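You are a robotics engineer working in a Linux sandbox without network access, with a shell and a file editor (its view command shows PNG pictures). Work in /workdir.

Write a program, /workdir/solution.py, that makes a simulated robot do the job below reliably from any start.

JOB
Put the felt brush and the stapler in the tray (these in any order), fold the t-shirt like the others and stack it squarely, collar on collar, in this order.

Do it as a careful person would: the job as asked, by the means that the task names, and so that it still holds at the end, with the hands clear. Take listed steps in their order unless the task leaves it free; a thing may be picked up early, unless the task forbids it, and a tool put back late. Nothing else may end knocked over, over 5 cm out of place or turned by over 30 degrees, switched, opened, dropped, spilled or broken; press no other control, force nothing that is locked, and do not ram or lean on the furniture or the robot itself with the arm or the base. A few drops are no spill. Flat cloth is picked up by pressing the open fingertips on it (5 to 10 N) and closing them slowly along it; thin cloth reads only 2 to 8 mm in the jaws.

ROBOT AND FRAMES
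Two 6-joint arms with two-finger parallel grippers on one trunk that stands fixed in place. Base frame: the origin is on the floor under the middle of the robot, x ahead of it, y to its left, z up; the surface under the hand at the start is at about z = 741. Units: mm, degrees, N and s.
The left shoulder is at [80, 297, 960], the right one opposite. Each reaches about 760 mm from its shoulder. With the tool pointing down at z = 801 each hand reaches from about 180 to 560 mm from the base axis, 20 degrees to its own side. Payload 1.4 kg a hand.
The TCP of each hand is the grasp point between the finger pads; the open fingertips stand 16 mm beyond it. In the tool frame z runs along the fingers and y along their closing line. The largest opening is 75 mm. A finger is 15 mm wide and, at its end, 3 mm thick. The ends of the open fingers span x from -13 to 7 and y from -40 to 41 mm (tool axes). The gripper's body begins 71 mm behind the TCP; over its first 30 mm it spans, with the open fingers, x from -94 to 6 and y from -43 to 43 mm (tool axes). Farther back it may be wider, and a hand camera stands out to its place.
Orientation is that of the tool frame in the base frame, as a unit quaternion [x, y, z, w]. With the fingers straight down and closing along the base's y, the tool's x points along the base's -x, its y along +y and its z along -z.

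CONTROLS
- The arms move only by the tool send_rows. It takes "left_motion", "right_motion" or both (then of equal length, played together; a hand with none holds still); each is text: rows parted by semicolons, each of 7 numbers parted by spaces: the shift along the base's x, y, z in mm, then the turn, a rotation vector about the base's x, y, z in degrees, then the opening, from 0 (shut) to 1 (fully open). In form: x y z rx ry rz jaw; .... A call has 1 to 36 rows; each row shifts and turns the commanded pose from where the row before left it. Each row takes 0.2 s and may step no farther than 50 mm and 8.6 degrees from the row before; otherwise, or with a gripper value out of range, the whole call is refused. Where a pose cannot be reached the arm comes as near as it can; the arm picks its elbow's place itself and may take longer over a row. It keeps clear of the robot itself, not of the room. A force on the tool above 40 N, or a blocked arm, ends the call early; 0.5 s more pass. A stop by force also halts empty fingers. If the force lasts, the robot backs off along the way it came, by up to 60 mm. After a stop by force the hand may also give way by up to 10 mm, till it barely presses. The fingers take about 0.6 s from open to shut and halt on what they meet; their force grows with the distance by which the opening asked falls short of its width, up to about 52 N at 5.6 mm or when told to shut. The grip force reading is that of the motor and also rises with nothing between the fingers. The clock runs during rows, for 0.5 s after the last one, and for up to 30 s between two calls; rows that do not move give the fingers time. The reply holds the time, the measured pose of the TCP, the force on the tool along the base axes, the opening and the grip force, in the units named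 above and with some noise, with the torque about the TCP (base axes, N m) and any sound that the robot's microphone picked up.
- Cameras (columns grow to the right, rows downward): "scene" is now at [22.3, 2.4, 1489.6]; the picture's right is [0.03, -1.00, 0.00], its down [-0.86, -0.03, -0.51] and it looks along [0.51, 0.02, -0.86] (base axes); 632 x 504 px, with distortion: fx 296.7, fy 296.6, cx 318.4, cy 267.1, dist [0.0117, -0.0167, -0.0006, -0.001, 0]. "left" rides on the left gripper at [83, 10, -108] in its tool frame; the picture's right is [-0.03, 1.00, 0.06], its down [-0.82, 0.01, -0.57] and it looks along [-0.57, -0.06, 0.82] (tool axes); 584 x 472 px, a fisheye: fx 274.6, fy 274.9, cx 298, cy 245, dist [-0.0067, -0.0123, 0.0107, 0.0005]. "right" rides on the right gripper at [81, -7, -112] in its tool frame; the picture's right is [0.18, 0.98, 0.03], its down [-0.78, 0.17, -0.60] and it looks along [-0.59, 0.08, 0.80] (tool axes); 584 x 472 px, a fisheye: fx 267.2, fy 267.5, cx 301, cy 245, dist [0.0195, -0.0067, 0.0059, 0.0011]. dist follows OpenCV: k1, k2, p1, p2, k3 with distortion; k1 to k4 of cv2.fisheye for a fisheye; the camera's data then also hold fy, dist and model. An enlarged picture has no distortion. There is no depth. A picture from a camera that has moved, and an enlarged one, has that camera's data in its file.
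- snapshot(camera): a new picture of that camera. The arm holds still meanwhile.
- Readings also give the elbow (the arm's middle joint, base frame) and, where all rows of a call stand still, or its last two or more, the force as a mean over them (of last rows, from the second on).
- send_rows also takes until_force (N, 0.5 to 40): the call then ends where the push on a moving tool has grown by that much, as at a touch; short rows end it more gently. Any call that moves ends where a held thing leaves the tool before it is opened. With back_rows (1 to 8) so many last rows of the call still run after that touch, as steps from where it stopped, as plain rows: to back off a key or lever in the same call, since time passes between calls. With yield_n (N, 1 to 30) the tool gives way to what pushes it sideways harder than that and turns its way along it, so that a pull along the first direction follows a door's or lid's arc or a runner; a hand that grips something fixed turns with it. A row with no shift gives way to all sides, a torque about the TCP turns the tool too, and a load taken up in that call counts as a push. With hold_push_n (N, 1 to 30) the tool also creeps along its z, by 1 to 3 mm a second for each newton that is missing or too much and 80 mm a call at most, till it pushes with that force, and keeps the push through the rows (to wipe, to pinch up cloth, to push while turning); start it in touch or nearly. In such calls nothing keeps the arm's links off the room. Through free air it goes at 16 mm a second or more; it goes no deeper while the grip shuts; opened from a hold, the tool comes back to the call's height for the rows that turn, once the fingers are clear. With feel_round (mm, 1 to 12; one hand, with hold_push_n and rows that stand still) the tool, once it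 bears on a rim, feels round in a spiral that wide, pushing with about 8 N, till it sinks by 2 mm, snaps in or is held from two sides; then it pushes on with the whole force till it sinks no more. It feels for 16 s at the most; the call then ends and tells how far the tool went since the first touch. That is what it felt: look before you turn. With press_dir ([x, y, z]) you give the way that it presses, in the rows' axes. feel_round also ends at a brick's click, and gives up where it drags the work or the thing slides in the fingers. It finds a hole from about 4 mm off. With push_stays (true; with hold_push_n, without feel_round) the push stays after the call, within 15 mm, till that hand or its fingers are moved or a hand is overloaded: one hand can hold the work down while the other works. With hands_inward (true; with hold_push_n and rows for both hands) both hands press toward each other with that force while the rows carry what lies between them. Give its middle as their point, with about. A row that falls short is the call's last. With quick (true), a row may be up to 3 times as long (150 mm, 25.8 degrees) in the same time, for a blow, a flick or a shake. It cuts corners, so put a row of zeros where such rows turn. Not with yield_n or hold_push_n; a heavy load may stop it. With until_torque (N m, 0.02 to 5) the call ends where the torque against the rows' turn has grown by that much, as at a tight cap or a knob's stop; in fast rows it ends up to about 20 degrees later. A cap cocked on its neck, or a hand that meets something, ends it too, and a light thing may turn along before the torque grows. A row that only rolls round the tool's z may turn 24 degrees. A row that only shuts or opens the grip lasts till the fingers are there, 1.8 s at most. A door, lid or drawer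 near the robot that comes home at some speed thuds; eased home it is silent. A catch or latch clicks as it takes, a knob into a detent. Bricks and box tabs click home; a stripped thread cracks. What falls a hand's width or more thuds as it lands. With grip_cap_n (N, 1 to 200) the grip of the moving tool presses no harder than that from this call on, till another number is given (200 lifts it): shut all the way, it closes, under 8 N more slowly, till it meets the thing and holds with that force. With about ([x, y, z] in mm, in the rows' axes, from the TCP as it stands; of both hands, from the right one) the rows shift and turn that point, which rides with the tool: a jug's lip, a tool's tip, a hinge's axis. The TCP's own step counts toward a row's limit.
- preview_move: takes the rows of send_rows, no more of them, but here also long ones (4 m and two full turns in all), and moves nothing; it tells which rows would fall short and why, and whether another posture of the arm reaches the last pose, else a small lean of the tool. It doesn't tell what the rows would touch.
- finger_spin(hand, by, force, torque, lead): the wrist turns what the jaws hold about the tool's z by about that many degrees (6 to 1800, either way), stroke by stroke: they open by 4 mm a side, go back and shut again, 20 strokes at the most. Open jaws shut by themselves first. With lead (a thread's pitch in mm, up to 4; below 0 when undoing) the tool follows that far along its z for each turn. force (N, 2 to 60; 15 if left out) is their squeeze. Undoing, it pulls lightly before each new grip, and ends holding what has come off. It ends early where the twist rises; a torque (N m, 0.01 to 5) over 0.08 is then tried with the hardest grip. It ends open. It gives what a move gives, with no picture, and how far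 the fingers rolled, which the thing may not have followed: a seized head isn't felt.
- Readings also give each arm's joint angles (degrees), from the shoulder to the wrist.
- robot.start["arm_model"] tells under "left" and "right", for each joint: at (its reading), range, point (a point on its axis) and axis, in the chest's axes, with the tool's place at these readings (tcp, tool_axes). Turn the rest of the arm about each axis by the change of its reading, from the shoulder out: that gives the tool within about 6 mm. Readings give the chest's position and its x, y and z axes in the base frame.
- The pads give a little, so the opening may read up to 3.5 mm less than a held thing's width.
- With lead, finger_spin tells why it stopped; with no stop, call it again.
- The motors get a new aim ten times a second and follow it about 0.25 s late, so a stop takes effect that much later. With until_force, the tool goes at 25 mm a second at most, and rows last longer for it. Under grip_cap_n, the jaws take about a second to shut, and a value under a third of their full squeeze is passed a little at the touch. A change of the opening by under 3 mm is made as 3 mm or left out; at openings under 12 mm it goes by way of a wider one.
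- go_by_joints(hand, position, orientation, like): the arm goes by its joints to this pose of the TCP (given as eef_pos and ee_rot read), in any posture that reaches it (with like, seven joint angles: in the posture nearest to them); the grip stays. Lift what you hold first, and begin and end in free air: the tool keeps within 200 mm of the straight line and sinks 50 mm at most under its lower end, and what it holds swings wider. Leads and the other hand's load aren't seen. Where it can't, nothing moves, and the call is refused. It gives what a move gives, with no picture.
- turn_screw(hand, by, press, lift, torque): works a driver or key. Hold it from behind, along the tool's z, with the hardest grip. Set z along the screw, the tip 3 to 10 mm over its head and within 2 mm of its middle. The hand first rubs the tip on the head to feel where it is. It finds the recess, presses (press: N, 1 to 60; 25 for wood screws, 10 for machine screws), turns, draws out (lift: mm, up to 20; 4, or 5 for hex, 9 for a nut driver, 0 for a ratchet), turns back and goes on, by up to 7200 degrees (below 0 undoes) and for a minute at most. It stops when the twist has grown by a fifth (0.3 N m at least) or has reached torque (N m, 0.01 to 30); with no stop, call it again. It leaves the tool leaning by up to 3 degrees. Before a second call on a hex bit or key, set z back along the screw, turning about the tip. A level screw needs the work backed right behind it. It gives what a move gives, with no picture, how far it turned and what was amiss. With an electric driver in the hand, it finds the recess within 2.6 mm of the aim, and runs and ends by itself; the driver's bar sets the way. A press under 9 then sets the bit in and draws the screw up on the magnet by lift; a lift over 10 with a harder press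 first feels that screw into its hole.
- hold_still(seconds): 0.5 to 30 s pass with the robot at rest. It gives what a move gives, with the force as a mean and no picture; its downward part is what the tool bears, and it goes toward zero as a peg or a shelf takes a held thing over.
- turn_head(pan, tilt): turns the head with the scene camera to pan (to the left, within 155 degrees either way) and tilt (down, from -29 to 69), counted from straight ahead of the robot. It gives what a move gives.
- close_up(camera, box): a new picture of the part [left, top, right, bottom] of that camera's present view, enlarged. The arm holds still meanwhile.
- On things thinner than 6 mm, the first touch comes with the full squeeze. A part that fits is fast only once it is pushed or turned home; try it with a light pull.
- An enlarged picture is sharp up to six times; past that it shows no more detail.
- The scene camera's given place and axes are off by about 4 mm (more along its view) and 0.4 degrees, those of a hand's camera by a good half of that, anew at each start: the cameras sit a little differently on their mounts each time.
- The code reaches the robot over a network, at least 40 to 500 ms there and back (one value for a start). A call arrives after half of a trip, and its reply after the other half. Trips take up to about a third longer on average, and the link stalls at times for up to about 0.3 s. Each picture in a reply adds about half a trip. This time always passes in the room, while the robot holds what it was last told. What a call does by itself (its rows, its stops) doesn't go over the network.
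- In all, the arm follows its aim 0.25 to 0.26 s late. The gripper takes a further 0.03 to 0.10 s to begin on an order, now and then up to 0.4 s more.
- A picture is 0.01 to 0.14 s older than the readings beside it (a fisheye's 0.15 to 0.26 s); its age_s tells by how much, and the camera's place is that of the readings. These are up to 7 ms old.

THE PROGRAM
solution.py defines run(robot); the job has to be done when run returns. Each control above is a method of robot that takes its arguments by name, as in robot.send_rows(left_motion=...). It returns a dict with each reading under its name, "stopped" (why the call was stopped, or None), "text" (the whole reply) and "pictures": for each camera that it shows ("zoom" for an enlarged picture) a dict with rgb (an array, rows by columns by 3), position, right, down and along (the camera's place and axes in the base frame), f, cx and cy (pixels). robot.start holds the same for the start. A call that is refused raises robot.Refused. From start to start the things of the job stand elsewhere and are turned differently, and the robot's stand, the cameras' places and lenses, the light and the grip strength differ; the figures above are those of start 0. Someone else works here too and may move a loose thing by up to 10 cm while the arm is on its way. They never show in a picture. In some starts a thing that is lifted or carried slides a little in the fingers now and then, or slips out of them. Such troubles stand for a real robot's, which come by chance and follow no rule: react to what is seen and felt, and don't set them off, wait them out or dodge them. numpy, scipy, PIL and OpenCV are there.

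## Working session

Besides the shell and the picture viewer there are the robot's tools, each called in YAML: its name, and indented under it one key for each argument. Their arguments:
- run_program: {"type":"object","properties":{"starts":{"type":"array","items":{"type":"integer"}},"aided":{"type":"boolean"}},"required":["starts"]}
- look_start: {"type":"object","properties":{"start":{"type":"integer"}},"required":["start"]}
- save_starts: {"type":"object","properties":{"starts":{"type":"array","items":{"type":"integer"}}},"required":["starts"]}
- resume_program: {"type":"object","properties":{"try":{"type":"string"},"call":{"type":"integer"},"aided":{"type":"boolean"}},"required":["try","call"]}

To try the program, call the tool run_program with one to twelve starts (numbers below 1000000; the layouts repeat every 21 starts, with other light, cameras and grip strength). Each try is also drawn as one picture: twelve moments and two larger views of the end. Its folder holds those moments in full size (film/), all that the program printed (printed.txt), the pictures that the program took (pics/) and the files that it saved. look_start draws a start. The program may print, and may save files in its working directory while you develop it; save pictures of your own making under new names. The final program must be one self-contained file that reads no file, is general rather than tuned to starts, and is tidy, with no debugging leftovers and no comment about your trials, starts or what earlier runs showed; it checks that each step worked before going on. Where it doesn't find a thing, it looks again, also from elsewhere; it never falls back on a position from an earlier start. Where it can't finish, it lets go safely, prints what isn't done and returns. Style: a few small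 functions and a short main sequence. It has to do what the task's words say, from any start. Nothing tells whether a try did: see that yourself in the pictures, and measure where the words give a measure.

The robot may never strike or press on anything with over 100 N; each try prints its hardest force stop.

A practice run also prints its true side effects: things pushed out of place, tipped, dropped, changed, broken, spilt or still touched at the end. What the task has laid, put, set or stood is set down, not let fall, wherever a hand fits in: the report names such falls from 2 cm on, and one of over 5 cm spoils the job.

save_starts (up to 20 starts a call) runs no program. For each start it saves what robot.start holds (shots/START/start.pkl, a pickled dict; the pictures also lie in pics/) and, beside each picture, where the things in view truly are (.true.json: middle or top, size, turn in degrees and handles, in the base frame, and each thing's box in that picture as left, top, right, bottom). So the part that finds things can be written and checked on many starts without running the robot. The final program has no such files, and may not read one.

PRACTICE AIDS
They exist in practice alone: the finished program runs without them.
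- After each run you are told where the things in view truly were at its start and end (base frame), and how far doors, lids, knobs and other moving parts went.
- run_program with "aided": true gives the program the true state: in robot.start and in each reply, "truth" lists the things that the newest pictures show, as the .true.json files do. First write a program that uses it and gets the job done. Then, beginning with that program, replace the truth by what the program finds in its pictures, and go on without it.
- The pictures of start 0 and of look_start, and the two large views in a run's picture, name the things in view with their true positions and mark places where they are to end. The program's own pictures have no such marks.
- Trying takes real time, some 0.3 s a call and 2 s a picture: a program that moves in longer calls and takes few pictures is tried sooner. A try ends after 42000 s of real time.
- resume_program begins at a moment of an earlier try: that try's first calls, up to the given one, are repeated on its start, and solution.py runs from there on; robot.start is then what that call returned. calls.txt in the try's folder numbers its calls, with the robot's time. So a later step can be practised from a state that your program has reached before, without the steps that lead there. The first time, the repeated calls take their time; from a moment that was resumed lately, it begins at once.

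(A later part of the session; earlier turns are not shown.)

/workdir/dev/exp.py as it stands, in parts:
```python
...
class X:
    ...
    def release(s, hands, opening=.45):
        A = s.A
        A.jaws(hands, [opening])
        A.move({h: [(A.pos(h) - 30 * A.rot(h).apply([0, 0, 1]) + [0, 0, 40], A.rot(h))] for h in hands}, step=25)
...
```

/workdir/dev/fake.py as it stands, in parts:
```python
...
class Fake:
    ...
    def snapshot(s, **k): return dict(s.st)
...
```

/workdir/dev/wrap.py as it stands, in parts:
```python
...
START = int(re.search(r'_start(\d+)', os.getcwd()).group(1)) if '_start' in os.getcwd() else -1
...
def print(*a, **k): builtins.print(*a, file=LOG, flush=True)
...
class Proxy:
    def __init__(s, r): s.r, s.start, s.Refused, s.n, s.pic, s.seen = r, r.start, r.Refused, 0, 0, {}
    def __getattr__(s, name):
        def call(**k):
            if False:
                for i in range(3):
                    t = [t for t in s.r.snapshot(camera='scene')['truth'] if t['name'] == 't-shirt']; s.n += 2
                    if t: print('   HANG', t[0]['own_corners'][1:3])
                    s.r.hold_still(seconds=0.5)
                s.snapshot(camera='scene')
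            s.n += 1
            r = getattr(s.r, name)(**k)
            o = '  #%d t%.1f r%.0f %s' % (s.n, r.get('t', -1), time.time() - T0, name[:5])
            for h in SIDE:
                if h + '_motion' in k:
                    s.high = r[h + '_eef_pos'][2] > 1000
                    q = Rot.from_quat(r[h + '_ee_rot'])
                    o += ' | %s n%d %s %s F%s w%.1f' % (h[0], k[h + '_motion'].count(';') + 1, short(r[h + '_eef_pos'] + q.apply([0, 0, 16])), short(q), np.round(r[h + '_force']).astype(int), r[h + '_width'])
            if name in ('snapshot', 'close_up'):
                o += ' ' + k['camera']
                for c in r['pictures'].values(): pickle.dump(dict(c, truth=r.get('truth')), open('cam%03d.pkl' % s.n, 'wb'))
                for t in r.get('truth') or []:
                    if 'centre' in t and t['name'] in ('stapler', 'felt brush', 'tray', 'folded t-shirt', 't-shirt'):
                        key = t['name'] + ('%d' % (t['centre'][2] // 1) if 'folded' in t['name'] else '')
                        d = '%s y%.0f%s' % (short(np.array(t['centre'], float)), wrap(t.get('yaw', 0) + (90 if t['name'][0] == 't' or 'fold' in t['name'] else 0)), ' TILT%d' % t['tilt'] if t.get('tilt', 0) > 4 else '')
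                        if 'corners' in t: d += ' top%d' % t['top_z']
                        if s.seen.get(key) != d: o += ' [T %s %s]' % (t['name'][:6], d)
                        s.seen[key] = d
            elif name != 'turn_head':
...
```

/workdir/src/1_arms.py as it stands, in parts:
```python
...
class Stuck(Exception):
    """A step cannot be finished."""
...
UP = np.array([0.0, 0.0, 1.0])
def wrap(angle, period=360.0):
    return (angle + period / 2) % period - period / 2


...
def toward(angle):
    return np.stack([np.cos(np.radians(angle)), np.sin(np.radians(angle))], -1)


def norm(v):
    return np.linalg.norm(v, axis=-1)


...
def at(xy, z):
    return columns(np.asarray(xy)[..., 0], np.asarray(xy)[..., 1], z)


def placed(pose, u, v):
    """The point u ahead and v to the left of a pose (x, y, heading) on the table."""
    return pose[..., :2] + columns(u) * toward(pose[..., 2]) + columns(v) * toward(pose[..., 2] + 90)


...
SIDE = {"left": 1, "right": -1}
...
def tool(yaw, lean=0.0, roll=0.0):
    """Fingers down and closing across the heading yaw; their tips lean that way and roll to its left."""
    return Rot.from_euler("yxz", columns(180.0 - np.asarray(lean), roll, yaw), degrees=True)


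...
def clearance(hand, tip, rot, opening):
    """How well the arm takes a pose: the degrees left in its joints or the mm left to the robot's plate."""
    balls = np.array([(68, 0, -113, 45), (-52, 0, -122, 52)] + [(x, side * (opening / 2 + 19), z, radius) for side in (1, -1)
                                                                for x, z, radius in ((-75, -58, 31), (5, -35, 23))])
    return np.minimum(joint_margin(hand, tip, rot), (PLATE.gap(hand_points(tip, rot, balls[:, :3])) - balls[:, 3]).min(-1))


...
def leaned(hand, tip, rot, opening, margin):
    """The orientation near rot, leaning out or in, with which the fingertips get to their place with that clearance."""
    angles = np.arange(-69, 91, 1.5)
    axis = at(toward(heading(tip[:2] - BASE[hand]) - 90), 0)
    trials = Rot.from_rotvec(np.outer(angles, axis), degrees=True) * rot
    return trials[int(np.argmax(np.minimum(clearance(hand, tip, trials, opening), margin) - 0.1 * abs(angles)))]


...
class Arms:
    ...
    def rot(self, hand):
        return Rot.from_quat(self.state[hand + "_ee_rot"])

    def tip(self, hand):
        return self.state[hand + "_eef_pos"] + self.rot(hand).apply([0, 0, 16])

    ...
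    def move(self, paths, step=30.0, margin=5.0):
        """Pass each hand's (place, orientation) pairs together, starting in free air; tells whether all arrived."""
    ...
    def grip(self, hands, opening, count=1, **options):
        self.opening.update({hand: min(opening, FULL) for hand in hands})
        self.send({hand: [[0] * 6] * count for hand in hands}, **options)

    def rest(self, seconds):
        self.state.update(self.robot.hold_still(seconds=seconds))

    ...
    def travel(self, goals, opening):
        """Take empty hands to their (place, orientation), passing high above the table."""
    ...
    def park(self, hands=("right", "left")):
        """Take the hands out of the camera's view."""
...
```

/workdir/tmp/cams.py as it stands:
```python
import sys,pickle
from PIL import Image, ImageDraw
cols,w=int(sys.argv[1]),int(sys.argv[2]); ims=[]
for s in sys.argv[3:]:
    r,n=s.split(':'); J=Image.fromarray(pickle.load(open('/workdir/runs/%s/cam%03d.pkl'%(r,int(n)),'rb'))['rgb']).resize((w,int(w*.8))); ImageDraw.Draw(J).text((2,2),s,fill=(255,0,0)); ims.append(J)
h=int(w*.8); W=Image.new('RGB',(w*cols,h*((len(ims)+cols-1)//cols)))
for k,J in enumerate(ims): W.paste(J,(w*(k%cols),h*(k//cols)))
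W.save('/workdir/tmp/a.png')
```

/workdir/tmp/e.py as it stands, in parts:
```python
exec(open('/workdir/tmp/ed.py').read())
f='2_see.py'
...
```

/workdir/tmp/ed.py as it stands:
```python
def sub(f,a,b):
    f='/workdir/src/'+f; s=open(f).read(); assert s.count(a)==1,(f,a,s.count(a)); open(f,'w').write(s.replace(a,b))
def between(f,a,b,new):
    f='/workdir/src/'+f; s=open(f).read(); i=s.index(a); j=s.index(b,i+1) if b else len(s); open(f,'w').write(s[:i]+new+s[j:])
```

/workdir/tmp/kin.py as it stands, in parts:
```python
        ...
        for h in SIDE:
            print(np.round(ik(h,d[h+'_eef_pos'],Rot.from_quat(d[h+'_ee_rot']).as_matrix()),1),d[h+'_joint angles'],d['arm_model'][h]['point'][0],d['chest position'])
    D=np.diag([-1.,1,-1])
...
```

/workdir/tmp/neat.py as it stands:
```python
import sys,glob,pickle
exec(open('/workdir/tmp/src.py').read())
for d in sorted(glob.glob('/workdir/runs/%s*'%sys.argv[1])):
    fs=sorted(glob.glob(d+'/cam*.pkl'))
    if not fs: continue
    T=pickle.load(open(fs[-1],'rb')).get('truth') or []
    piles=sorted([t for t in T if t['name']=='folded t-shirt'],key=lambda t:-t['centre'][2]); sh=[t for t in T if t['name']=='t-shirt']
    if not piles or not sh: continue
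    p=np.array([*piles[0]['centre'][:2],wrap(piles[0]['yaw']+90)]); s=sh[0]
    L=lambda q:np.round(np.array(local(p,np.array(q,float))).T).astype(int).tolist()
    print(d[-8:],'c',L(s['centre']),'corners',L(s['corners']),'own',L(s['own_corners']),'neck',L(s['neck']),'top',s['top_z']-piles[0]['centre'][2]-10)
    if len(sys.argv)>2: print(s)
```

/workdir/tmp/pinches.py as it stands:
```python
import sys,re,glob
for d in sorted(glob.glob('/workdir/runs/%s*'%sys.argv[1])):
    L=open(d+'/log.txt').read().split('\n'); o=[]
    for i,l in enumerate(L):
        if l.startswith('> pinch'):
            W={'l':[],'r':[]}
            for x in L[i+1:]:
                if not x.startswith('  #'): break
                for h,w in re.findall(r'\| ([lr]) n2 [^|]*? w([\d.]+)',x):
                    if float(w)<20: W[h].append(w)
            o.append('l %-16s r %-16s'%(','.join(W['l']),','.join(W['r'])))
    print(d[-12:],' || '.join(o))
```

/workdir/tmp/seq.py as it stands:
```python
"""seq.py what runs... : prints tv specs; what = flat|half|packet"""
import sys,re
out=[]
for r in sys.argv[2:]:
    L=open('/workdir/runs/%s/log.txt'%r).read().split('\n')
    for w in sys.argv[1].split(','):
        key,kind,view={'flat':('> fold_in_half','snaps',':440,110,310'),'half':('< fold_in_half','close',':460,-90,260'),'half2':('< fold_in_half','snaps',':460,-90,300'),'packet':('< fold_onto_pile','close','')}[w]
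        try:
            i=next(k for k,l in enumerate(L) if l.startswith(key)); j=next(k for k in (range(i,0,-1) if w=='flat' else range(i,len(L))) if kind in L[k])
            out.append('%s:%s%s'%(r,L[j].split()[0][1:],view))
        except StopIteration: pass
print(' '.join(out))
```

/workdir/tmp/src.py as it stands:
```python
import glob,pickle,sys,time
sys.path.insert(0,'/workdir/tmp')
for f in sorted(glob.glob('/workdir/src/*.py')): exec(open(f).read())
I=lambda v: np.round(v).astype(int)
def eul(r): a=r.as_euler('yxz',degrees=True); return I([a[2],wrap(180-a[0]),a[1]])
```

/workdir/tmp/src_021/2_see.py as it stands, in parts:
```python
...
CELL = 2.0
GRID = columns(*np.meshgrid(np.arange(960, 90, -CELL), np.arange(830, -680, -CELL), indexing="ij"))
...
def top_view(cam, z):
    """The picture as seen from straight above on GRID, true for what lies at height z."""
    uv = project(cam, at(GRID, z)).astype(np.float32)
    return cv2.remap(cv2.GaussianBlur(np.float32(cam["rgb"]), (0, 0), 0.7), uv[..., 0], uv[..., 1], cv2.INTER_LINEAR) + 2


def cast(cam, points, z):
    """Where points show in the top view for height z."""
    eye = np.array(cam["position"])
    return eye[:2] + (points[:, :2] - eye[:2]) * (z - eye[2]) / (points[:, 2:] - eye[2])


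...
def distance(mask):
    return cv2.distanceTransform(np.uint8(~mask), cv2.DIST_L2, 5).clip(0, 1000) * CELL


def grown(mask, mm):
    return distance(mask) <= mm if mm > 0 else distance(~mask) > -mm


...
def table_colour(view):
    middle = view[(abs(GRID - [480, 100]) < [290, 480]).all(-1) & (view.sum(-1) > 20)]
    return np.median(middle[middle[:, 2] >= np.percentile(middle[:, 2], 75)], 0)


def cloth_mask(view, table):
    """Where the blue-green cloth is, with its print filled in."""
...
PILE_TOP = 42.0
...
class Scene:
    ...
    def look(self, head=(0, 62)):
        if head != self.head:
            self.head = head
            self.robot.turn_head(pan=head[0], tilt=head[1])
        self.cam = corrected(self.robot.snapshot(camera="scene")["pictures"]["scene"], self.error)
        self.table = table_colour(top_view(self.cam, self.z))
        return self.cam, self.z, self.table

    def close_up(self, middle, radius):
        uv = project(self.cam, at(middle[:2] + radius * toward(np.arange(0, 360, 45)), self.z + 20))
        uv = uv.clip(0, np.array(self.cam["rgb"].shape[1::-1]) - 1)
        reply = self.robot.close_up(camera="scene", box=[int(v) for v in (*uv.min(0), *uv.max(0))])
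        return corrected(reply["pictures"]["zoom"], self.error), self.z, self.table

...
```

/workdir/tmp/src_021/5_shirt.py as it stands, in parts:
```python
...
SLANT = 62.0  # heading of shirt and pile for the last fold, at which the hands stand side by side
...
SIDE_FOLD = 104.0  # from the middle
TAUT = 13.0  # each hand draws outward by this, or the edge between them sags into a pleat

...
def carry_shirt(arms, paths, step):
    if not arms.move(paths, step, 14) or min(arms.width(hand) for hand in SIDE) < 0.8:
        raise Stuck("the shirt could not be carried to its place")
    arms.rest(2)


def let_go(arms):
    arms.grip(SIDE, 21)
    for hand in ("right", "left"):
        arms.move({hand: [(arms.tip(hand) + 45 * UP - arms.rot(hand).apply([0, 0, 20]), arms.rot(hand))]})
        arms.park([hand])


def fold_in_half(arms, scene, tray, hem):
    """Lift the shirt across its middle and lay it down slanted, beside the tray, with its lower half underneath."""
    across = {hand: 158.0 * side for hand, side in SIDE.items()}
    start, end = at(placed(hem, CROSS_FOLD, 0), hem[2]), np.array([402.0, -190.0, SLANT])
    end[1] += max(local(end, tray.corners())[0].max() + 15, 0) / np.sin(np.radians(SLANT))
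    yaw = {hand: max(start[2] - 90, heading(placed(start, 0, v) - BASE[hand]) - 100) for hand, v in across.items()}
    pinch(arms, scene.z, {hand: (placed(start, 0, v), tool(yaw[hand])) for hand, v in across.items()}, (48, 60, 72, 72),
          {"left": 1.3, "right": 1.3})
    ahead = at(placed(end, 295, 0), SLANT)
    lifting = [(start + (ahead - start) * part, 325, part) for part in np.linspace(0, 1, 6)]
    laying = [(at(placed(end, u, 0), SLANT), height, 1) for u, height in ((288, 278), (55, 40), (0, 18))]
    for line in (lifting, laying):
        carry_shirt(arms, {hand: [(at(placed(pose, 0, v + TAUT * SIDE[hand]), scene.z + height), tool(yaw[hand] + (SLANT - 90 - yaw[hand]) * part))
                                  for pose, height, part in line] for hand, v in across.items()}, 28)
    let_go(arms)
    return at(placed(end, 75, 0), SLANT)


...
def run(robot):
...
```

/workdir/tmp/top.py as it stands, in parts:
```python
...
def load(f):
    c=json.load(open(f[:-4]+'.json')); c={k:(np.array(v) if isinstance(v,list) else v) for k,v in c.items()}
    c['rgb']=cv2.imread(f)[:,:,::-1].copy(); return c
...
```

```bash
cd /workdir
python3 - <<'E'
exec(open('/workdir/tmp/src.py').read())
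import pickle
print(pickle.load(open('/workdir/shots/0/start.pkl','rb'))['arm_model']['right'])
def sh(r): a=r.as_euler('yxz',degrees=True); return I([a[2],wrap(180-a[0]),a[1]])
for ex,ey in ((402,-190),(402,-140),(415,-190)):
  for roll in (0,20,30,40):
    o=[]
    for h,v in (('left',159),('right',-159)):
        p=at(placed(np.array([ex,ey,62.]),0,v),759); r=leaned(h,p,tool(-28,0,roll),0,14); o+=[I(p),sh(r),int(clearance(h,p,r,21))]
    print(ex,ey,roll,*o)
E
```

```text
{'at': [-27.24, 5.9, 0.0, 93.62, 80.37, 90.47, -27.36], 'range': [[-148.0, 173.0], [-88.0, 118.0], [0.0, 0.0], [2.0, 175.0], [-88.0, 88.0], [2.0, 178.0], [-118.0, 118.0]], 'point': [[60.0, -300.0, -40.9], [77.8, -309.1, 0.0], [77.8, -309.1, 0.0], [101.9, -321.6, 262.6], [325.6, -436.7, 281.2], [360.8, -454.9, 207.3], [325.6, -437.1, 171.9]], 'axis': [[0.0, 0.0, 1.0], [0.4578, 0.8891, 0.0], [0.0, 0.0, 0.0], [0.4578, 0.8891, 0.0], [0.4578, 0.8891, 0.0], [-0.8891, 0.4578, -0.0019], [-0.002, -0.0081, -1.0]], 'slides': [False, False, False, False, False, False, False], 'tcp': [281.4, -438.2, 41.0], 'tool_axes': [[-1.0, -0.002, 0.002], [-0.0021, 1.0, -0.0081], [-0.002, -0.0081, -1.0]]}
402 -190 0 [ 262 -115  759] [-28  -4   3] 11 [ 542 -265  759] [-28   1   1] 14
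402 -190 20 [ 262 -115  759] [-28   0  20] -16 [ 542 -265  759] [-28   0  20] 35
402 -190 30 [ 262 -115  759] [-32  -7  34] -17 [ 542 -265  759] [-28   0  30] 42
402 -190 40 [ 262 -115  759] [-35 -10  45] -25 [ 542 -265  759] [-28   0  40] 48
402 -140 0 [262 -65 759] [-28  -6   4] 14 [ 542 -215  759] [-28   2   2] 16
402 -140 20 [262 -65 759] [-30  -5  23] -7 [ 542 -215  759] [-28   0  20] 37
402 -140 30 [262 -65 759] [-32  -8  34] -16 [ 542 -215  759] [-28   0  30] 46
402 -140 40 [262 -65 759] [-36 -12  45] -24 [ 542 -215  759] [-28   0  40] 51
415 -190 0 [ 275 -115  759] [-28   0   0] 19 [ 555 -265  759] [-28   4   2] 14
415 -190 20 [ 275 -115  759] [-26   5  17] -6 [ 555 -265  759] [-28   0  20] 28
415 -190 30 [ 275 -115  759] [-28   0  30] -16 [ 555 -265  759] [-28   0  30] 36
415 -190 40 [ 275 -115  759] [-29  -2  41] -18 [ 555 -265  759] [-28   0  40] 42
```

```bash
cd /workdir && python3 - <<'E'
exec(open('/workdir/tmp/ed.py').read())
between('5_shirt.py','def let_go','def fold_in_half','''def let_go(arms, sweep):
    """Loosen the fingers and sweep on, so that they lay the pinched ridge over flat."""
    arms.grip(SIDE, 16)
    arms.move({hand: [(arms.tip(hand) + sweep, arms.rot(hand))] for hand in SIDE}, 10)
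    for hand in ("right", "left"):
        arms.move({hand: [(arms.tip(hand) + 45 * UP - arms.rot(hand).apply([0, 0, 20]), arms.rot(hand))]})
        arms.park([hand])


''')
sub('5_shirt.py','''        raise Stuck("the shirt could not be carried to its place")
    arms.rest(2)
''','''        raise Stuck("the shirt could not be carried to its place")
    arms.rest(1.5)
''')
sub('5_shirt.py','158.0 * side','148.0 * side')
sub('5_shirt.py','((288, 278), (55, 40), (0, 18))','((288, 278), (70, 48), (28, 11))')
sub('5_shirt.py','''    let_go(arms)
    return at(placed(end, 75''','''    let_go(arms, at(-38 * toward(SLANT), 5))
    return at(placed(end, 95''')
sub('5_shirt.py','''26)
    let_go(arms)''','''26)
    let_go(arms, at(SWEEP * toward(pile[2] + 90), 18))''')
sub('5_shirt.py','TAUT = 13.0','SWEEP = 30\nTAUT = 13.0')
s=open('/workdir/dev/wrap.py').read()
s=s.replace("pickle.dump(dict(c, truth=r.get('truth')),","pickle.dump(dict(c, truth=r.get('truth'), state=s.state),")
s=s.replace("            o = '  #%d","            if 'left_eef_pos' in r: s.state = {k: v for k, v in r.items() if k[:4] in ('left', 'righ')}\n            o = '  #%d")
s=s.replace("s.pic, s.seen = r, r.start, r.Refused, 0, 0, {}","s.state, s.seen = r, r.start, r.Refused, 0, {}, {}")
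open('/workdir/dev/wrap.py','w').write(s)
E
cat > dev/s_cal.py <<'E'


POSES = {'right': [(430, -20, -63, 0, 0), (330, -130, 62, 27, 0), (310, 230, 62, 40, -20), (370, 0, 0, 0, 0), (520, -130, 30, 0, 0), (300, -130, 100, 0, 0), (520, 50, 40, 35, 0), (370, 0, 45, 10, 25), (370, 0, 45, 10, -25)],
         'left': [(440, 280, -90, 0, 0), (400, 30, 62, -12, 0), (370, 0, 0, 0, 0), (520, 250, -30, 0, 0), (280, 250, -40, 0, 0), (300, 100, -40, 30, 0), (400, 300, -100, 10, 0), (370, 130, -30, 10, 25), (370, 130, -30, 10, -25)]}
_whole, _touch, _pinch, _onto = run, touch_table, pinch, fold_onto_pile


def shots(arms, tag, hands=SIDE):
    for h in hands:
        print('SHOT', tag, h)
        arms.robot.snapshot(camera=h)


def touch_table(arms, scene):
    _touch(arms, scene)
    scene.look()
    print('SHOT ref scene')
    scene.close_up(np.array([450, 90]), 360)
    for h, poses in POSES.items():
        for x, y, *a in poses:
            arms.travel({h: (np.array([x, y, scene.z + 110]), tool(*a))}, 75)
            shots(arms, 'cal', [h])
        arms.park([h])


def pinch(arms, z, spots, openings, least):
    arms.travel({hand: (at(xy, z + 32), rot) for hand, (xy, rot) in spots.items()}, openings[0])
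    shots(arms, 'pinch')
    travel, arms.travel = arms.travel, lambda *a: True
    _pinch(arms, z, spots, openings, least)
    arms.travel = travel


def fold_onto_pile(arms, scene, half, pile):
    print('SHOT pile scene')
    scene.close_up(pile, 200)
    for v, height, roll in ((-42, 130, 8), (45, 72, 20)):
        arms.travel({h: (at(placed(pile, u, v), scene.z + PILE_TOP + height), tool(pile[2], lean, -roll)) for h, u, lean in (('right', -100, 27), ('left', 65, -12))}, 60)
        shots(arms, 'dry')
    _onto(arms, scene, half, pile)


def stage(robot):
    global SWEEP
    SWEEP = 30 if START in (218, 189, 191, 300) else 2
    _whole(robot)
E
./build.sh cal
```

```text
1029 solution.py
```

run_program:
  starts: [218,243,189,198,191,300]
  aided: true

```text
start 218: the program ran to its end; ended at 457 s after 194 calls; force stops 0; side effects: none; picture: runs/023_start218/film.png
truly, at the start (base frame, mm): felt brush middle [531.0, -222.0, 750.0], turned 85.0 degrees; tray top [312.0, -240.0, 737.0], turned 85.0 degrees; stapler middle [680.0, 580.0, 748.0], turned -128.0 degrees; t-shirt middle [465.0, 131.0, 735.0], its own corners (two of the hem, then the upper outer ends) [[222.0, 334.0, 734.0], [193.0, -29.0, 735.0], [574.0, -146.0, 734.0], [568.0, 283.0, 761.0]], the middle of its top edge [686.0, 119.0, 734.0], 100% lying open; folded t-shirt middle [355.0, 572.0, 763.0], turned -95.0 degrees; folded t-shirt middle [364.0, 572.0, 742.0], turned -98.0 degrees; tray middle [312.0, -240.0, 746.0], turned -95.0 degrees
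truly, at the end (base frame, mm): felt brush middle [328.0, -269.0, 755.0], turned -1.0 degrees; tray top [312.0, -240.0, 737.0], turned 85.0 degrees; stapler middle [322.0, -215.0, 753.0], turned 177.0 degrees; t-shirt middle [375.0, 562.0, 785.0], its own corners (two of the hem, then the upper outer ends) [[459.0, 557.0, 775.0], [497.0, 477.0, 766.0], [410.0, 561.0, 775.0], [415.0, 543.0, 784.0]], the middle of its top edge [496.0, 575.0, 779.0], 30% lying open; folded t-shirt middle [384.0, 560.0, 763.0], turned -91.0 degrees; folded t-shirt middle [396.0, 559.0, 742.0], turned -89.0 degrees; tray middle [312.0, -240.0, 746.0], turned -95.0 degrees; stapler arm middle [320.0, -215.0, 779.0], turned to -0.0 degrees (shut 0.0, open 9.0)
truly, parts that move: stapler arm turns from 0 (shut) to 9 (open) degrees: -0 at the start, -0 to -0 on the way, -0 at the end

start 243: the program ran to its end; ended at 486 s after 211 calls; force stops 0; side effects: none; picture: runs/023_start243/film.png
truly, at the start (base frame, mm): felt brush middle [549.0, -239.0, 761.0], turned 39.0 degrees; tray top [307.0, -300.0, 750.0], turned 107.0 degrees; stapler middle [668.0, 548.0, 761.0], turned -70.0 degrees; t-shirt middle [443.0, 119.0, 747.0], its own corners (two of the hem, then the upper outer ends) [[175.0, 290.0, 746.0], [273.0, 50.0, 761.0], [578.0, -152.0, 747.0], [558.0, 396.0, 747.0]], the middle of its top edge [665.0, 126.0, 746.0], 100% lying open; tray middle [307.0, -300.0, 760.0], turned -73.0 degrees; folded t-shirt middle [370.0, 547.0, 776.0], turned -93.0 degrees; folded t-shirt middle [379.0, 545.0, 755.0], turned -96.0 degrees
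truly, at the end (base frame, mm): felt brush middle [343.0, -313.0, 766.0], turned 14.0 degrees; tray top [307.0, -300.0, 750.0], turned 107.0 degrees; stapler middle [294.0, -271.0, 766.0], turned -161.0 degrees; t-shirt middle [380.0, 567.0, 794.0], its own corners (two of the hem, then the upper outer ends) [[431.0, 562.0, 788.0], [499.0, 541.0, 767.0], [488.0, 507.0, 787.0], [402.0, 538.0, 791.0]], the middle of its top edge [486.0, 636.0, 801.0], 32% lying open; folded t-shirt middle [374.0, 553.0, 776.0], turned -94.0 degrees; folded t-shirt middle [380.0, 542.0, 755.0], turned -93.0 degrees; stapler arm middle [293.0, -271.0, 792.0], turned to -0.0 degrees (shut 0.0, open 9.0); tray middle [307.0, -300.0, 760.0], turned -73.0 degrees
truly, parts that move: stapler arm turns from 0 (shut) to 9 (open) degrees: -0 at the start, -0 to -0 on the way, -0 at the end

start 189: the program ran to its end; ended at 452 s after 191 calls; force stops 1, the hardest at 40 N; side effects: none; picture: runs/023_start189/film.png
truly, at the start (base frame, mm): felt brush middle [469.0, -278.0, 758.0], turned 26.0 degrees; tray top [276.0, -249.0, 746.0], turned 84.0 degrees; stapler middle [596.0, 554.0, 756.0], turned -151.0 degrees; t-shirt middle [444.0, 127.0, 744.0], its own corners (two of the hem, then the upper outer ends) [[192.0, 322.0, 743.0], [333.0, 53.0, 763.0], [549.0, -156.0, 743.0], [585.0, 391.0, 743.0]], the middle of its top edge [663.0, 110.0, 743.0], 98% lying open; folded t-shirt middle [331.0, 526.0, 772.0], turned -85.0 degrees; folded t-shirt middle [343.0, 537.0, 751.0], turned -88.0 degrees; tray middle [276.0, -249.0, 756.0], turned -96.0 degrees; stapler arm middle [595.0, 553.0, 780.0], turned to -0.0 degrees (shut 0.0, open 9.0)
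truly, at the end (base frame, mm): felt brush middle [290.0, -271.0, 764.0], turned -8.0 degrees; tray top [276.0, -249.0, 746.0], turned 84.0 degrees; stapler middle [292.0, -219.0, 762.0], turned 172.0 degrees; t-shirt middle [329.0, 513.0, 794.0], its own corners (two of the hem, then the upper outer ends) [[423.0, 565.0, 787.0], [434.0, 493.0, 784.0], [338.0, 542.0, 783.0], [355.0, 493.0, 787.0]], the middle of its top edge [440.0, 539.0, 786.0], 28% lying open; folded t-shirt middle [338.0, 526.0, 772.0], turned -79.0 degrees; folded t-shirt middle [352.0, 529.0, 751.0], turned -80.0 degrees; tray middle [276.0, -249.0, 756.0], turned -96.0 degrees; stapler arm middle [291.0, -218.0, 786.0], turned to -0.0 degrees (shut 0.0, open 9.0)
truly, parts that move: stapler arm turns from 0 (shut) to 9 (open) degrees: -0 at the start, -0 to -0 on the way, -0 at the end

start 198: the program ran to its end; ended at 423 s after 182 calls; force stops 0; side effects: none; picture: runs/023_start198/film.png
truly, at the start (base frame, mm): felt brush middle [551.0, -324.0, 749.0], turned 50.0 degrees; tray top [355.0, -290.0, 738.0], turned 86.0 degrees; stapler middle [675.0, 454.0, 749.0], turned 138.0 degrees; t-shirt middle [469.0, 120.0, 736.0], its own corners (two of the hem, then the upper outer ends) [[210.0, 284.0, 735.0], [220.0, -76.0, 736.0], [500.0, 38.0, 752.0], [592.0, 387.0, 734.0]], the middle of its top edge [696.0, 117.0, 735.0], 95% lying open; folded t-shirt middle [398.0, 513.0, 764.0], turned -70.0 degrees; folded t-shirt middle [406.0, 526.0, 744.0], turned -73.0 degrees; tray middle [355.0, -290.0, 748.0], turned -94.0 degrees
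truly, at the end (base frame, mm): felt brush middle [366.0, -320.0, 755.0], turned 0.0 degrees; tray top [355.0, -290.0, 738.0], turned 86.0 degrees; stapler middle [355.0, -262.0, 755.0], turned 178.0 degrees; t-shirt middle [403.0, 498.0, 785.0], its own corners (two of the hem, then the upper outer ends) [[467.0, 481.0, 776.0], [558.0, 468.0, 735.0], [403.0, 483.0, 776.0], [436.0, 477.0, 779.0]], the middle of its top edge [511.0, 523.0, 781.0], 31% lying open; folded t-shirt middle [404.0, 504.0, 764.0], turned -78.0 degrees; folded t-shirt middle [413.0, 508.0, 744.0], turned -77.0 degrees; stapler arm middle [353.0, -262.0, 780.0], turned to -0.0 degrees (shut 0.0, open 9.0); tray middle [355.0, -290.0, 748.0], turned -94.0 degrees
truly, parts that move: stapler arm turns from 0 (shut) to 9 (open) degrees: -0 at the start, -0 to -0 on the way, -0 at the end

start 191: the program ran to its end; ended at 393 s after 182 calls; force stops 0; side effects: none; picture: runs/023_start191/film.png
truly, at the start (base frame, mm): felt brush middle [531.0, -294.0, 765.0], turned 9.0 degrees; tray top [347.0, -273.0, 753.0], turned 87.0 degrees; stapler middle [674.0, 476.0, 764.0], turned 3.0 degrees; t-shirt middle [471.0, 135.0, 751.0], its own corners (two of the hem, then the upper outer ends) [[213.0, 314.0, 750.0], [214.0, -48.0, 750.0], [516.0, -34.0, 767.0], [600.0, 406.0, 750.0]], the middle of its top edge [694.0, 130.0, 750.0], 99% lying open; folded t-shirt middle [333.0, 468.0, 779.0], turned -82.0 degrees; folded t-shirt middle [344.0, 479.0, 759.0], turned -84.0 degrees; tray middle [347.0, -273.0, 763.0], turned -93.0 degrees
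truly, at the end (base frame, mm): felt brush middle [354.0, -298.0, 771.0], turned 1.0 degrees; tray top [347.0, -273.0, 753.0], turned 87.0 degrees; stapler middle [349.0, -243.0, 769.0], turned -2.0 degrees; t-shirt middle [345.0, 456.0, 802.0], its own corners (two of the hem, then the upper outer ends) [[449.0, 486.0, 791.0], [473.0, 412.0, 791.0], [377.0, 482.0, 791.0], [370.0, 438.0, 794.0]], the middle of its top edge [463.0, 469.0, 798.0], 30% lying open; folded t-shirt middle [352.0, 457.0, 779.0], turned -84.0 degrees; folded t-shirt middle [363.0, 462.0, 759.0], turned -85.0 degrees; tray middle [347.0, -273.0, 763.0], turned -93.0 degrees; stapler arm middle [351.0, -243.0, 795.0], turned to -0.0 degrees (shut 0.0, open 9.0)
truly, parts that move: stapler arm turns from 0 (shut) to 9 (open) degrees: -0 at the start, -0 to -0 on the way, -0 at the end

start 300: the program ran to its end; ended at 423 s after 179 calls; force stops 0; side effects: none; picture: runs/023_start300/film.png
truly, at the start (base frame, mm): felt brush middle [582.0, -325.0, 762.0], turned -147.0 degrees; tray top [299.0, -313.0, 748.0], turned 87.0 degrees; stapler middle [679.0, 411.0, 759.0], turned 176.0 degrees; t-shirt middle [435.0, 77.0, 747.0], its own corners (two of the hem, then the upper outer ends) [[178.0, 264.0, 745.0], [179.0, -100.0, 746.0], [567.0, -188.0, 745.0], [539.0, 217.0, 765.0]], the middle of its top edge [660.0, 87.0, 745.0], 97% lying open; folded t-shirt middle [405.0, 501.0, 775.0], turned -93.0 degrees; folded t-shirt middle [414.0, 501.0, 754.0], turned -96.0 degrees; tray middle [299.0, -313.0, 757.0], turned -93.0 degrees
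truly, at the end (base frame, mm): felt brush middle [304.0, -340.0, 766.0], turned -178.0 degrees; tray top [299.0, -313.0, 748.0], turned 87.0 degrees; stapler middle [306.0, -284.0, 764.0], turned -176.0 degrees; t-shirt middle [404.0, 489.0, 798.0], its own corners (two of the hem, then the upper outer ends) [[542.0, 514.0, 787.0], [504.0, 457.0, 787.0], [418.0, 530.0, 786.0], [422.0, 465.0, 801.0]], the middle of its top edge [515.0, 460.0, 794.0], 28% lying open; folded t-shirt middle [423.0, 485.0, 775.0], turned -97.0 degrees; folded t-shirt middle [431.0, 475.0, 754.0], turned -97.0 degrees; tray middle [299.0, -313.0, 757.0], turned -93.0 degrees; stapler arm middle [304.0, -284.0, 788.0], turned to -0.0 degrees (shut 0.0, open 9.0)
truly, parts that move: stapler arm turns from 0 (shut) to 9 (open) degrees: -0 at the start, -0 to -0 on the way, -0 at the end
```

```bash
cd /workdir; R=$(ls runs | grep 023_); python3 tmp/tv.py tmp/a.png 4 330 $(python3 tmp/seq.py half,packet $R); python3 tmp/pinches.py 023; python3 tmp/neat.py 023 | cut -c1-200
```

```text
023_start189 l                  r                  || l                  r                 
023_start191 l                  r                  || l                  r                 
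023_start198 l                  r                  || l                  r                 
023_start218 l                  r                  || l                  r                 
023_start243 l                  r                  || l                  r                 
023_start300 l                  r                  || l                  r                 
start189 c [-11, -11] corners [[-110, 86], [-109, -118], [110, -99], [98, 98]] own [[91, 22], [88, -51], [3, 16], [10, -36]] neck [103, -7] top 45.0
start191 c [-7, 0] corners [[-122, 97], [-108, -102], [118, -110], [97, 110]] own [[99, 19], [116, -57], [27, 22], [16, -21]] neck [112, 0] top 49.0
start198 c [-2, -6] corners [[-129, 91], [-62, -131], [152, -74], [107, 101]] own [[57, -36], [143, -67], [-5, -20], [26, -33]] neck [109, -4] top 39.0
start218 c [-9, 2] corners [[-134, 97], [-106, -109], [120, -102], [99, 120]] own [[75, -2], [114, -81], [26, 1], [31, -16]] neck [112, 17] top 38.0
start243 c [5, 14] corners [[-145, 73], [-42, -115], [141, -97], [74, 146]] own [[56, 13], [126, -3], [117, -38], [29, -13]] neck [106, 91] top 37.0
start300 c [-19, 2] corners [[-134, -80], [95, -107], [117, 95], [-106, 114]] own [[115, 43], [84, -18], [-10, 44], [1, -20]] neck [94, -14] top 49.0
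```

View /workdir/tmp/a.png

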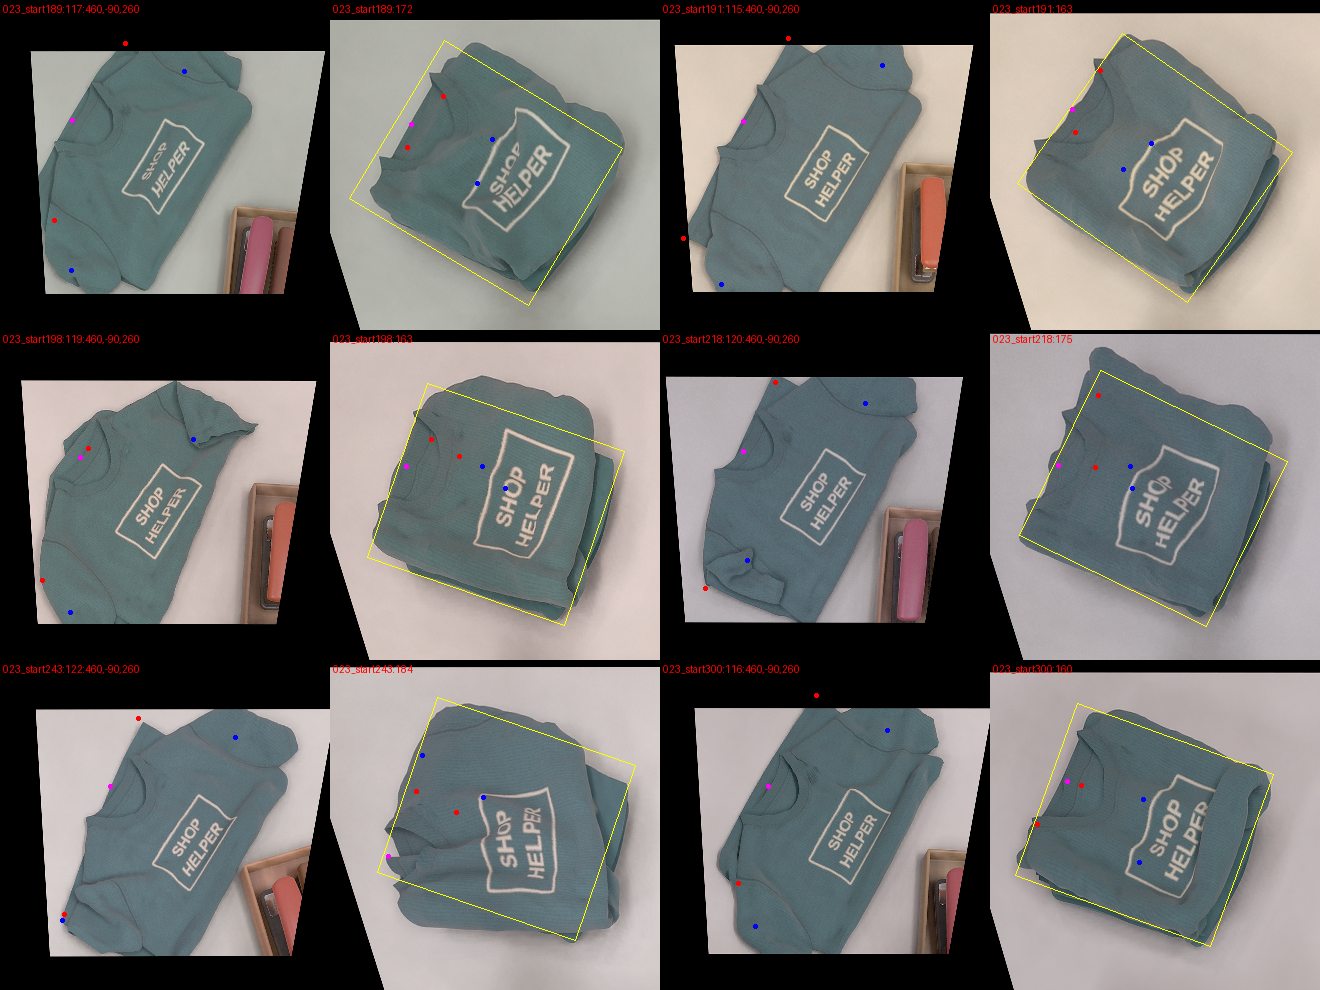

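```bash
cd /workdir && cat > tmp/cal.py <<'E'
import sys,glob,pickle,re
exec(open('/workdir/tmp/src.py').read())
def shots(run):
    d='/workdir/runs/'+run; L=open(d+'/log.txt').read().split('\n'); out=[]
    for i,l in enumerate(L):
        if l.startswith('SHOT'):
            n=int(L[i+1].split()[0][1:]); out.append((*l.split()[1:],n,pickle.load(open(d+'/cam%03d.pkl'%n,'rb'))))
    return out
def handpose(c,h):
    r=Rot.from_quat(c['state'][h+'_ee_rot']); return c['state'][h+'_eef_pos']+r.apply([0,0,16]),r
E
python3 - <<'E'
exec(open('/workdir/tmp/cal.py').read())
import subprocess
S=shots('023_start243')
subprocess.run(['python3','/workdir/tmp/cams.py','6','290']+['023_start243:%d'%n for t,h,n,c in S if h!='scene'][:26:1][:9]+['023_start243:%d'%n for t,h,n,c in S if h!='scene'][9:10]+['023_start243:%d'%n for t,h,n,c in S if t in('pinch','dry')])
E
```

```text
(no output)
```

View /workdir/tmp/a.png

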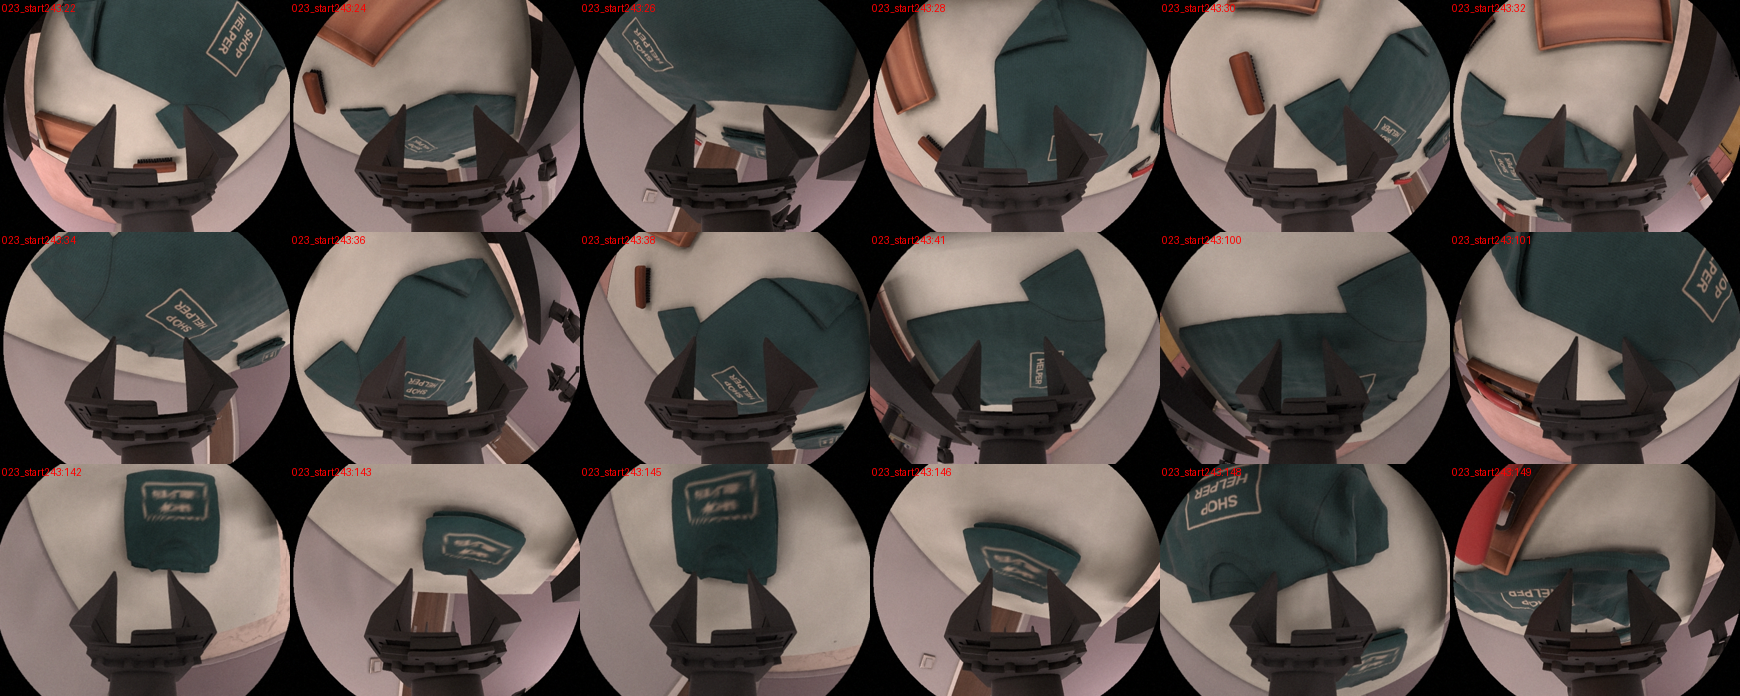

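```bash
cd /workdir && cat >> tmp/cal.py <<'E'
def classes(view,table):
    soft=view/table; teal=np.log((0.7*soft[...,1]+0.3*soft[...,2])/soft[...,0]); light=soft.mean(-1)
    return teal,light
def edges(cam,z,tip,R=330):
    view=top_view(cam,z); near=(norm(GRID-cam['position'][:2])<R)&(view.sum(-1)>20)
    t=view[near]; table=np.median(t[t[:,2]>=np.percentile(t[:,2],93)],0)
    teal,light=classes(view,table); level=max(np.percentile(teal[near&(light>0.08)],95),0.3)
    cloth=(teal>0.55*level)&(light<0.62)&near; bright=(light>0.62)&(abs(teal)<0.2)&near
    return GRID[grown(cloth,4)&grown(bright,2)&grown(~bright,2)]
def signed(cam,z):
    view=top_view(cam,z); table=table_colour(view); m=cloth_mask(view,table); dark=((view/table).mean(-1)<0.62)&grown(m,5)
    return distance(dark)-distance(~dark)+np.where(dark,1,-1)
def fit6(cam,tip,z,depth,P,prior=(25,25,15,5,5,5)):
    P=at(P[::max(len(P)//500,1)],z)
    def mis(x):
        mv=lambda p: tip+x[:3]+Rot.from_rotvec(x[3:],degrees=True).apply(p-tip)
        s=cast({'position':mv(np.array(cam['position']))},mv(P),z)
        return np.hstack([ndimage.map_coordinates(depth,((GRID[0,0]-s)/CELL).T,order=1,mode='nearest'),3*x/prior])
    x=np.zeros(6)
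    for f in (10,2): r=optimize.least_squares(mis,x,loss='cauchy',f_scale=f,diff_step=None,x_scale=[3,3,3,1,1,1]); x=r.x
    return x,np.median(abs(r.fun[:-6])),np.sqrt(np.diag(np.linalg.inv(r.jac.T@r.jac+1e-6*np.eye(6))))*5,r.jac
E
python3 - <<'E'
exec(open('/workdir/tmp/cal.py').read())
D={}
for s in (243,218,189,198,191,300):
    S=shots('023_start%d'%s); ref=S[0][3]; z=[t for t in ref['truth'] if t['name']=='t-shirt'][0]['neck'][2]+3
    depth=signed(ref,z).astype(float); D[s]=[]
    for t,h,n,c in S[1:21]:
        tip,rot=handpose(c,h); P=edges(c,z,tip)
        if len(P)<50: continue
        x,res,sd,J=fit6(c,tip,z,depth,P); q=np.array(c['state'][h+'_joint angles']); D[s].append((t,h,tip,rot,q,x,res,J.T@J))
        o=Rot.from_euler('z',-q[0],degrees=True)
        if s in (243,300): print(s,t,h[0],I(q[[0,1,3,4,5,6]]),'rtz',I(o.apply(x[:3])),np.round(o.apply(x[3:]),1),'res%.1f'%res,'sd',I(sd[:3]),len(P))
pickle.dump(D,open('/workdir/tmp/cal.pkl','wb'))
E
```

```text
243 cal r [32 46 66 69 90 95] rtz [-29 -19  -3] [ 0.1  7.  -0.9] res0.8 sd [1 1 1] 1298
243 cal r [ 28   2 130  24  76 -30] rtz [ -3 -15 -21] [ 2.3  5.7 -0.1] res0.6 sd [14 21 20] 90
243 cal r [ 72  48  71  22 112  -5] rtz [  -9 -123  -37] [  9.3 -13.4  -0.2] res1.4 sd [3 1 2] 610
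243 cal r [40 48 64 69 90 40] rtz [-25 -24   1] [ 0.4  7.6 -0.6] res0.7 sd [3 2 3] 414
243 cal r [21 59 41 72 90 -9] rtz [-34 -31  -6] [6.9 6.3 0.3] res0.9 sd [2 1 2] 510
243 cal r [ 42  15 114  51  90 -57] rtz [-20 -17   4] [ 0.4  7.3 -0.6] res0.7 sd [3 6 7] 239
243 cal r [37 49 64 32 88 -3] rtz [ 47  -7 -37] [ 0.1 41.2 -6.5] res1.3 sd [3 2 3] 918
243 cal r [34 43 75 57 64 -7] rtz [-29 -29   3] [ 3.7  1.7 -0.4] res0.8 sd [2 1 2] 397
243 cal r [ 54  42  76  55 115   5] rtz [-42 -51  19] [14.8  0.9  2.8] res1.2 sd [3 2 2] 455
243 cal l [  9  29  94  58  90 -80] rtz [-13  -5  -7] [-1.2  0.1  1.4] res1.0 sd [1 1 1] 772
243 cal l [28 39 82 59 78 89] rtz [-7  1  1] [0.9 1.2 0.2] res1.0 sd [1 1 1] 749
243 cal l [41 47 63 70 90 40] rtz [-9 -2 -5] [ 2.1 -0.5  0.5] res0.9 sd [2 2 2] 351
243 cal l [  8  61  38  81  90 -22] rtz [-13  -6  -3] [-0.5  0.3  1.7] res1.0 sd [1 1 1] 1247
243 cal l [ 17   5 126  49  90 -23] rtz [ -1  -3 -13] [-3.8  0.9  0.8] res0.9 sd [3 1 2] 324
243 cal l [ 40  -3 137  16  90   0] rtz [-10   3  -7] [ 2.2 -0.1  0.9] res0.6 sd [3 4 1] 193
243 cal l [  2  19 107  55  80 -98] rtz [-13 -12  -7] [-0.8 -0.9  1.6] res0.9 sd [2 1 2] 695
243 cal l [ 41  25 102  46 116   7] rtz [-2  8 -3] [-0.8  1.5  1. ] res1.1 sd [2 2 1] 386
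243 cal l [ 17  27 101  48  64 -10] rtz [-9 -1 -2] [-0.4  1.3  0.1] res0.9 sd [2 2 1] 512
243 pinch l [ 12  32 109  39  90 -75] rtz [-12  -2  -1] [-0.2  0.4  0.7] res0.9 sd [1 1 3] 381
243 pinch r [31 49 79 52 90 94] rtz [-12  -3  19] [-8.7 10.2  1.2] res1.6 sd [1 1 1] 817
300 cal r [32 46 65 69 90 94] rtz [  6 -11   4] [5.6 4.  1.8] res1.0 sd [2 2 1] 415
300 cal r [ 28   2 130  24  76 -31] rtz [0 2 7] [-1.9 -2.2  5.4] res0.7 sd [3 6 6] 235
300 cal r [ 71  48  71  21 111  -5] rtz [-15 -15   4] [1.5 0.3 8.9] res1.0 sd [3 5 2] 249
300 cal r [41 48 62 71 90 40] rtz [-5  0 -1] [ 0.5 -0.4  5.4] res0.7 sd [2 2 1] 371
300 cal r [21 58 42 72 90 -9] rtz [-1  2  0] [-1.9 -0.8  4.4] res0.7 sd [3 2 2] 279
300 cal r [ 43  15 113  52  90 -57] rtz [ 9 11 -5] [-1.6 -0.1  4.7] res0.7 sd [2 2 6] 332
300 cal r [37 48 66 31 88 -2] rtz [-1 -1 -5] [-4.4 -0.9  4.8] res0.8 sd [1 1 1] 797
300 cal r [34 43 75 57 64 -8] rtz [ 3  1 -8] [-1.8 -2.7  4.5] res0.8 sd [2 2 4] 232
300 cal r [ 54  41  76  56 116   5] rtz [ 4 -2  1] [0.9 4.1 4.5] res0.8 sd [5 3 4] 358
300 cal l [  9  28  94  58  90 -81] rtz [16  6 -1] [-3.1  3.6 -2.1] res1.4 sd [2 1 1] 686
300 cal l [28 38 82 60 78 90] rtz [-3  0  2] [ 1.  -1.3  0.1] res0.9 sd [1 1 1] 952
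300 cal l [41 47 63 70 90 40] rtz [-7  3  4] [ 0.3 -1.6  0.1] res0.9 sd [2 2 1] 493
300 cal l [  8  62  36  82  90 -22] rtz [-8  1 -3] [ 1.5 -2.1  0.9] res0.9 sd [1 1 2] 907
300 cal l [ 18   4 126  49  90 -22] rtz [2 3 4] [0.1 1.3 0.1] res1.1 sd [2 2 4] 373
300 cal l [ 39  -4 136  18  90  -1] rtz [-5  5  3] [ 0.6 -1.   1.6] res1.3 sd [2 2 1] 554
300 cal l [  2  19 107  55  80 -98] rtz [ 9 21 -1] [-8.1  3.8 -3.4] res1.5 sd [2 1 1] 517
300 cal l [ 41  25 103  46 116   7] rtz [-5  6  4] [-0.6 -0.9  0.4] res1.0 sd [1 2 1] 822
300 cal l [ 17  26 100  49  64 -10] rtz [-5  3 -4] [ 1.8 -1.7  0.5] res0.9 sd [1 1 2] 760
300 pinch l [ 18  36 102  43  90 -71] rtz [2 1 0] [ 2.3 -3.3 -0.4] res0.9 sd [2 1 1] 297
300 pinch r [26 44 86 49 90 94] rtz [  0 -11 -10] [2.  5.  0.3] res1.0 sd [1 2 2] 342
```

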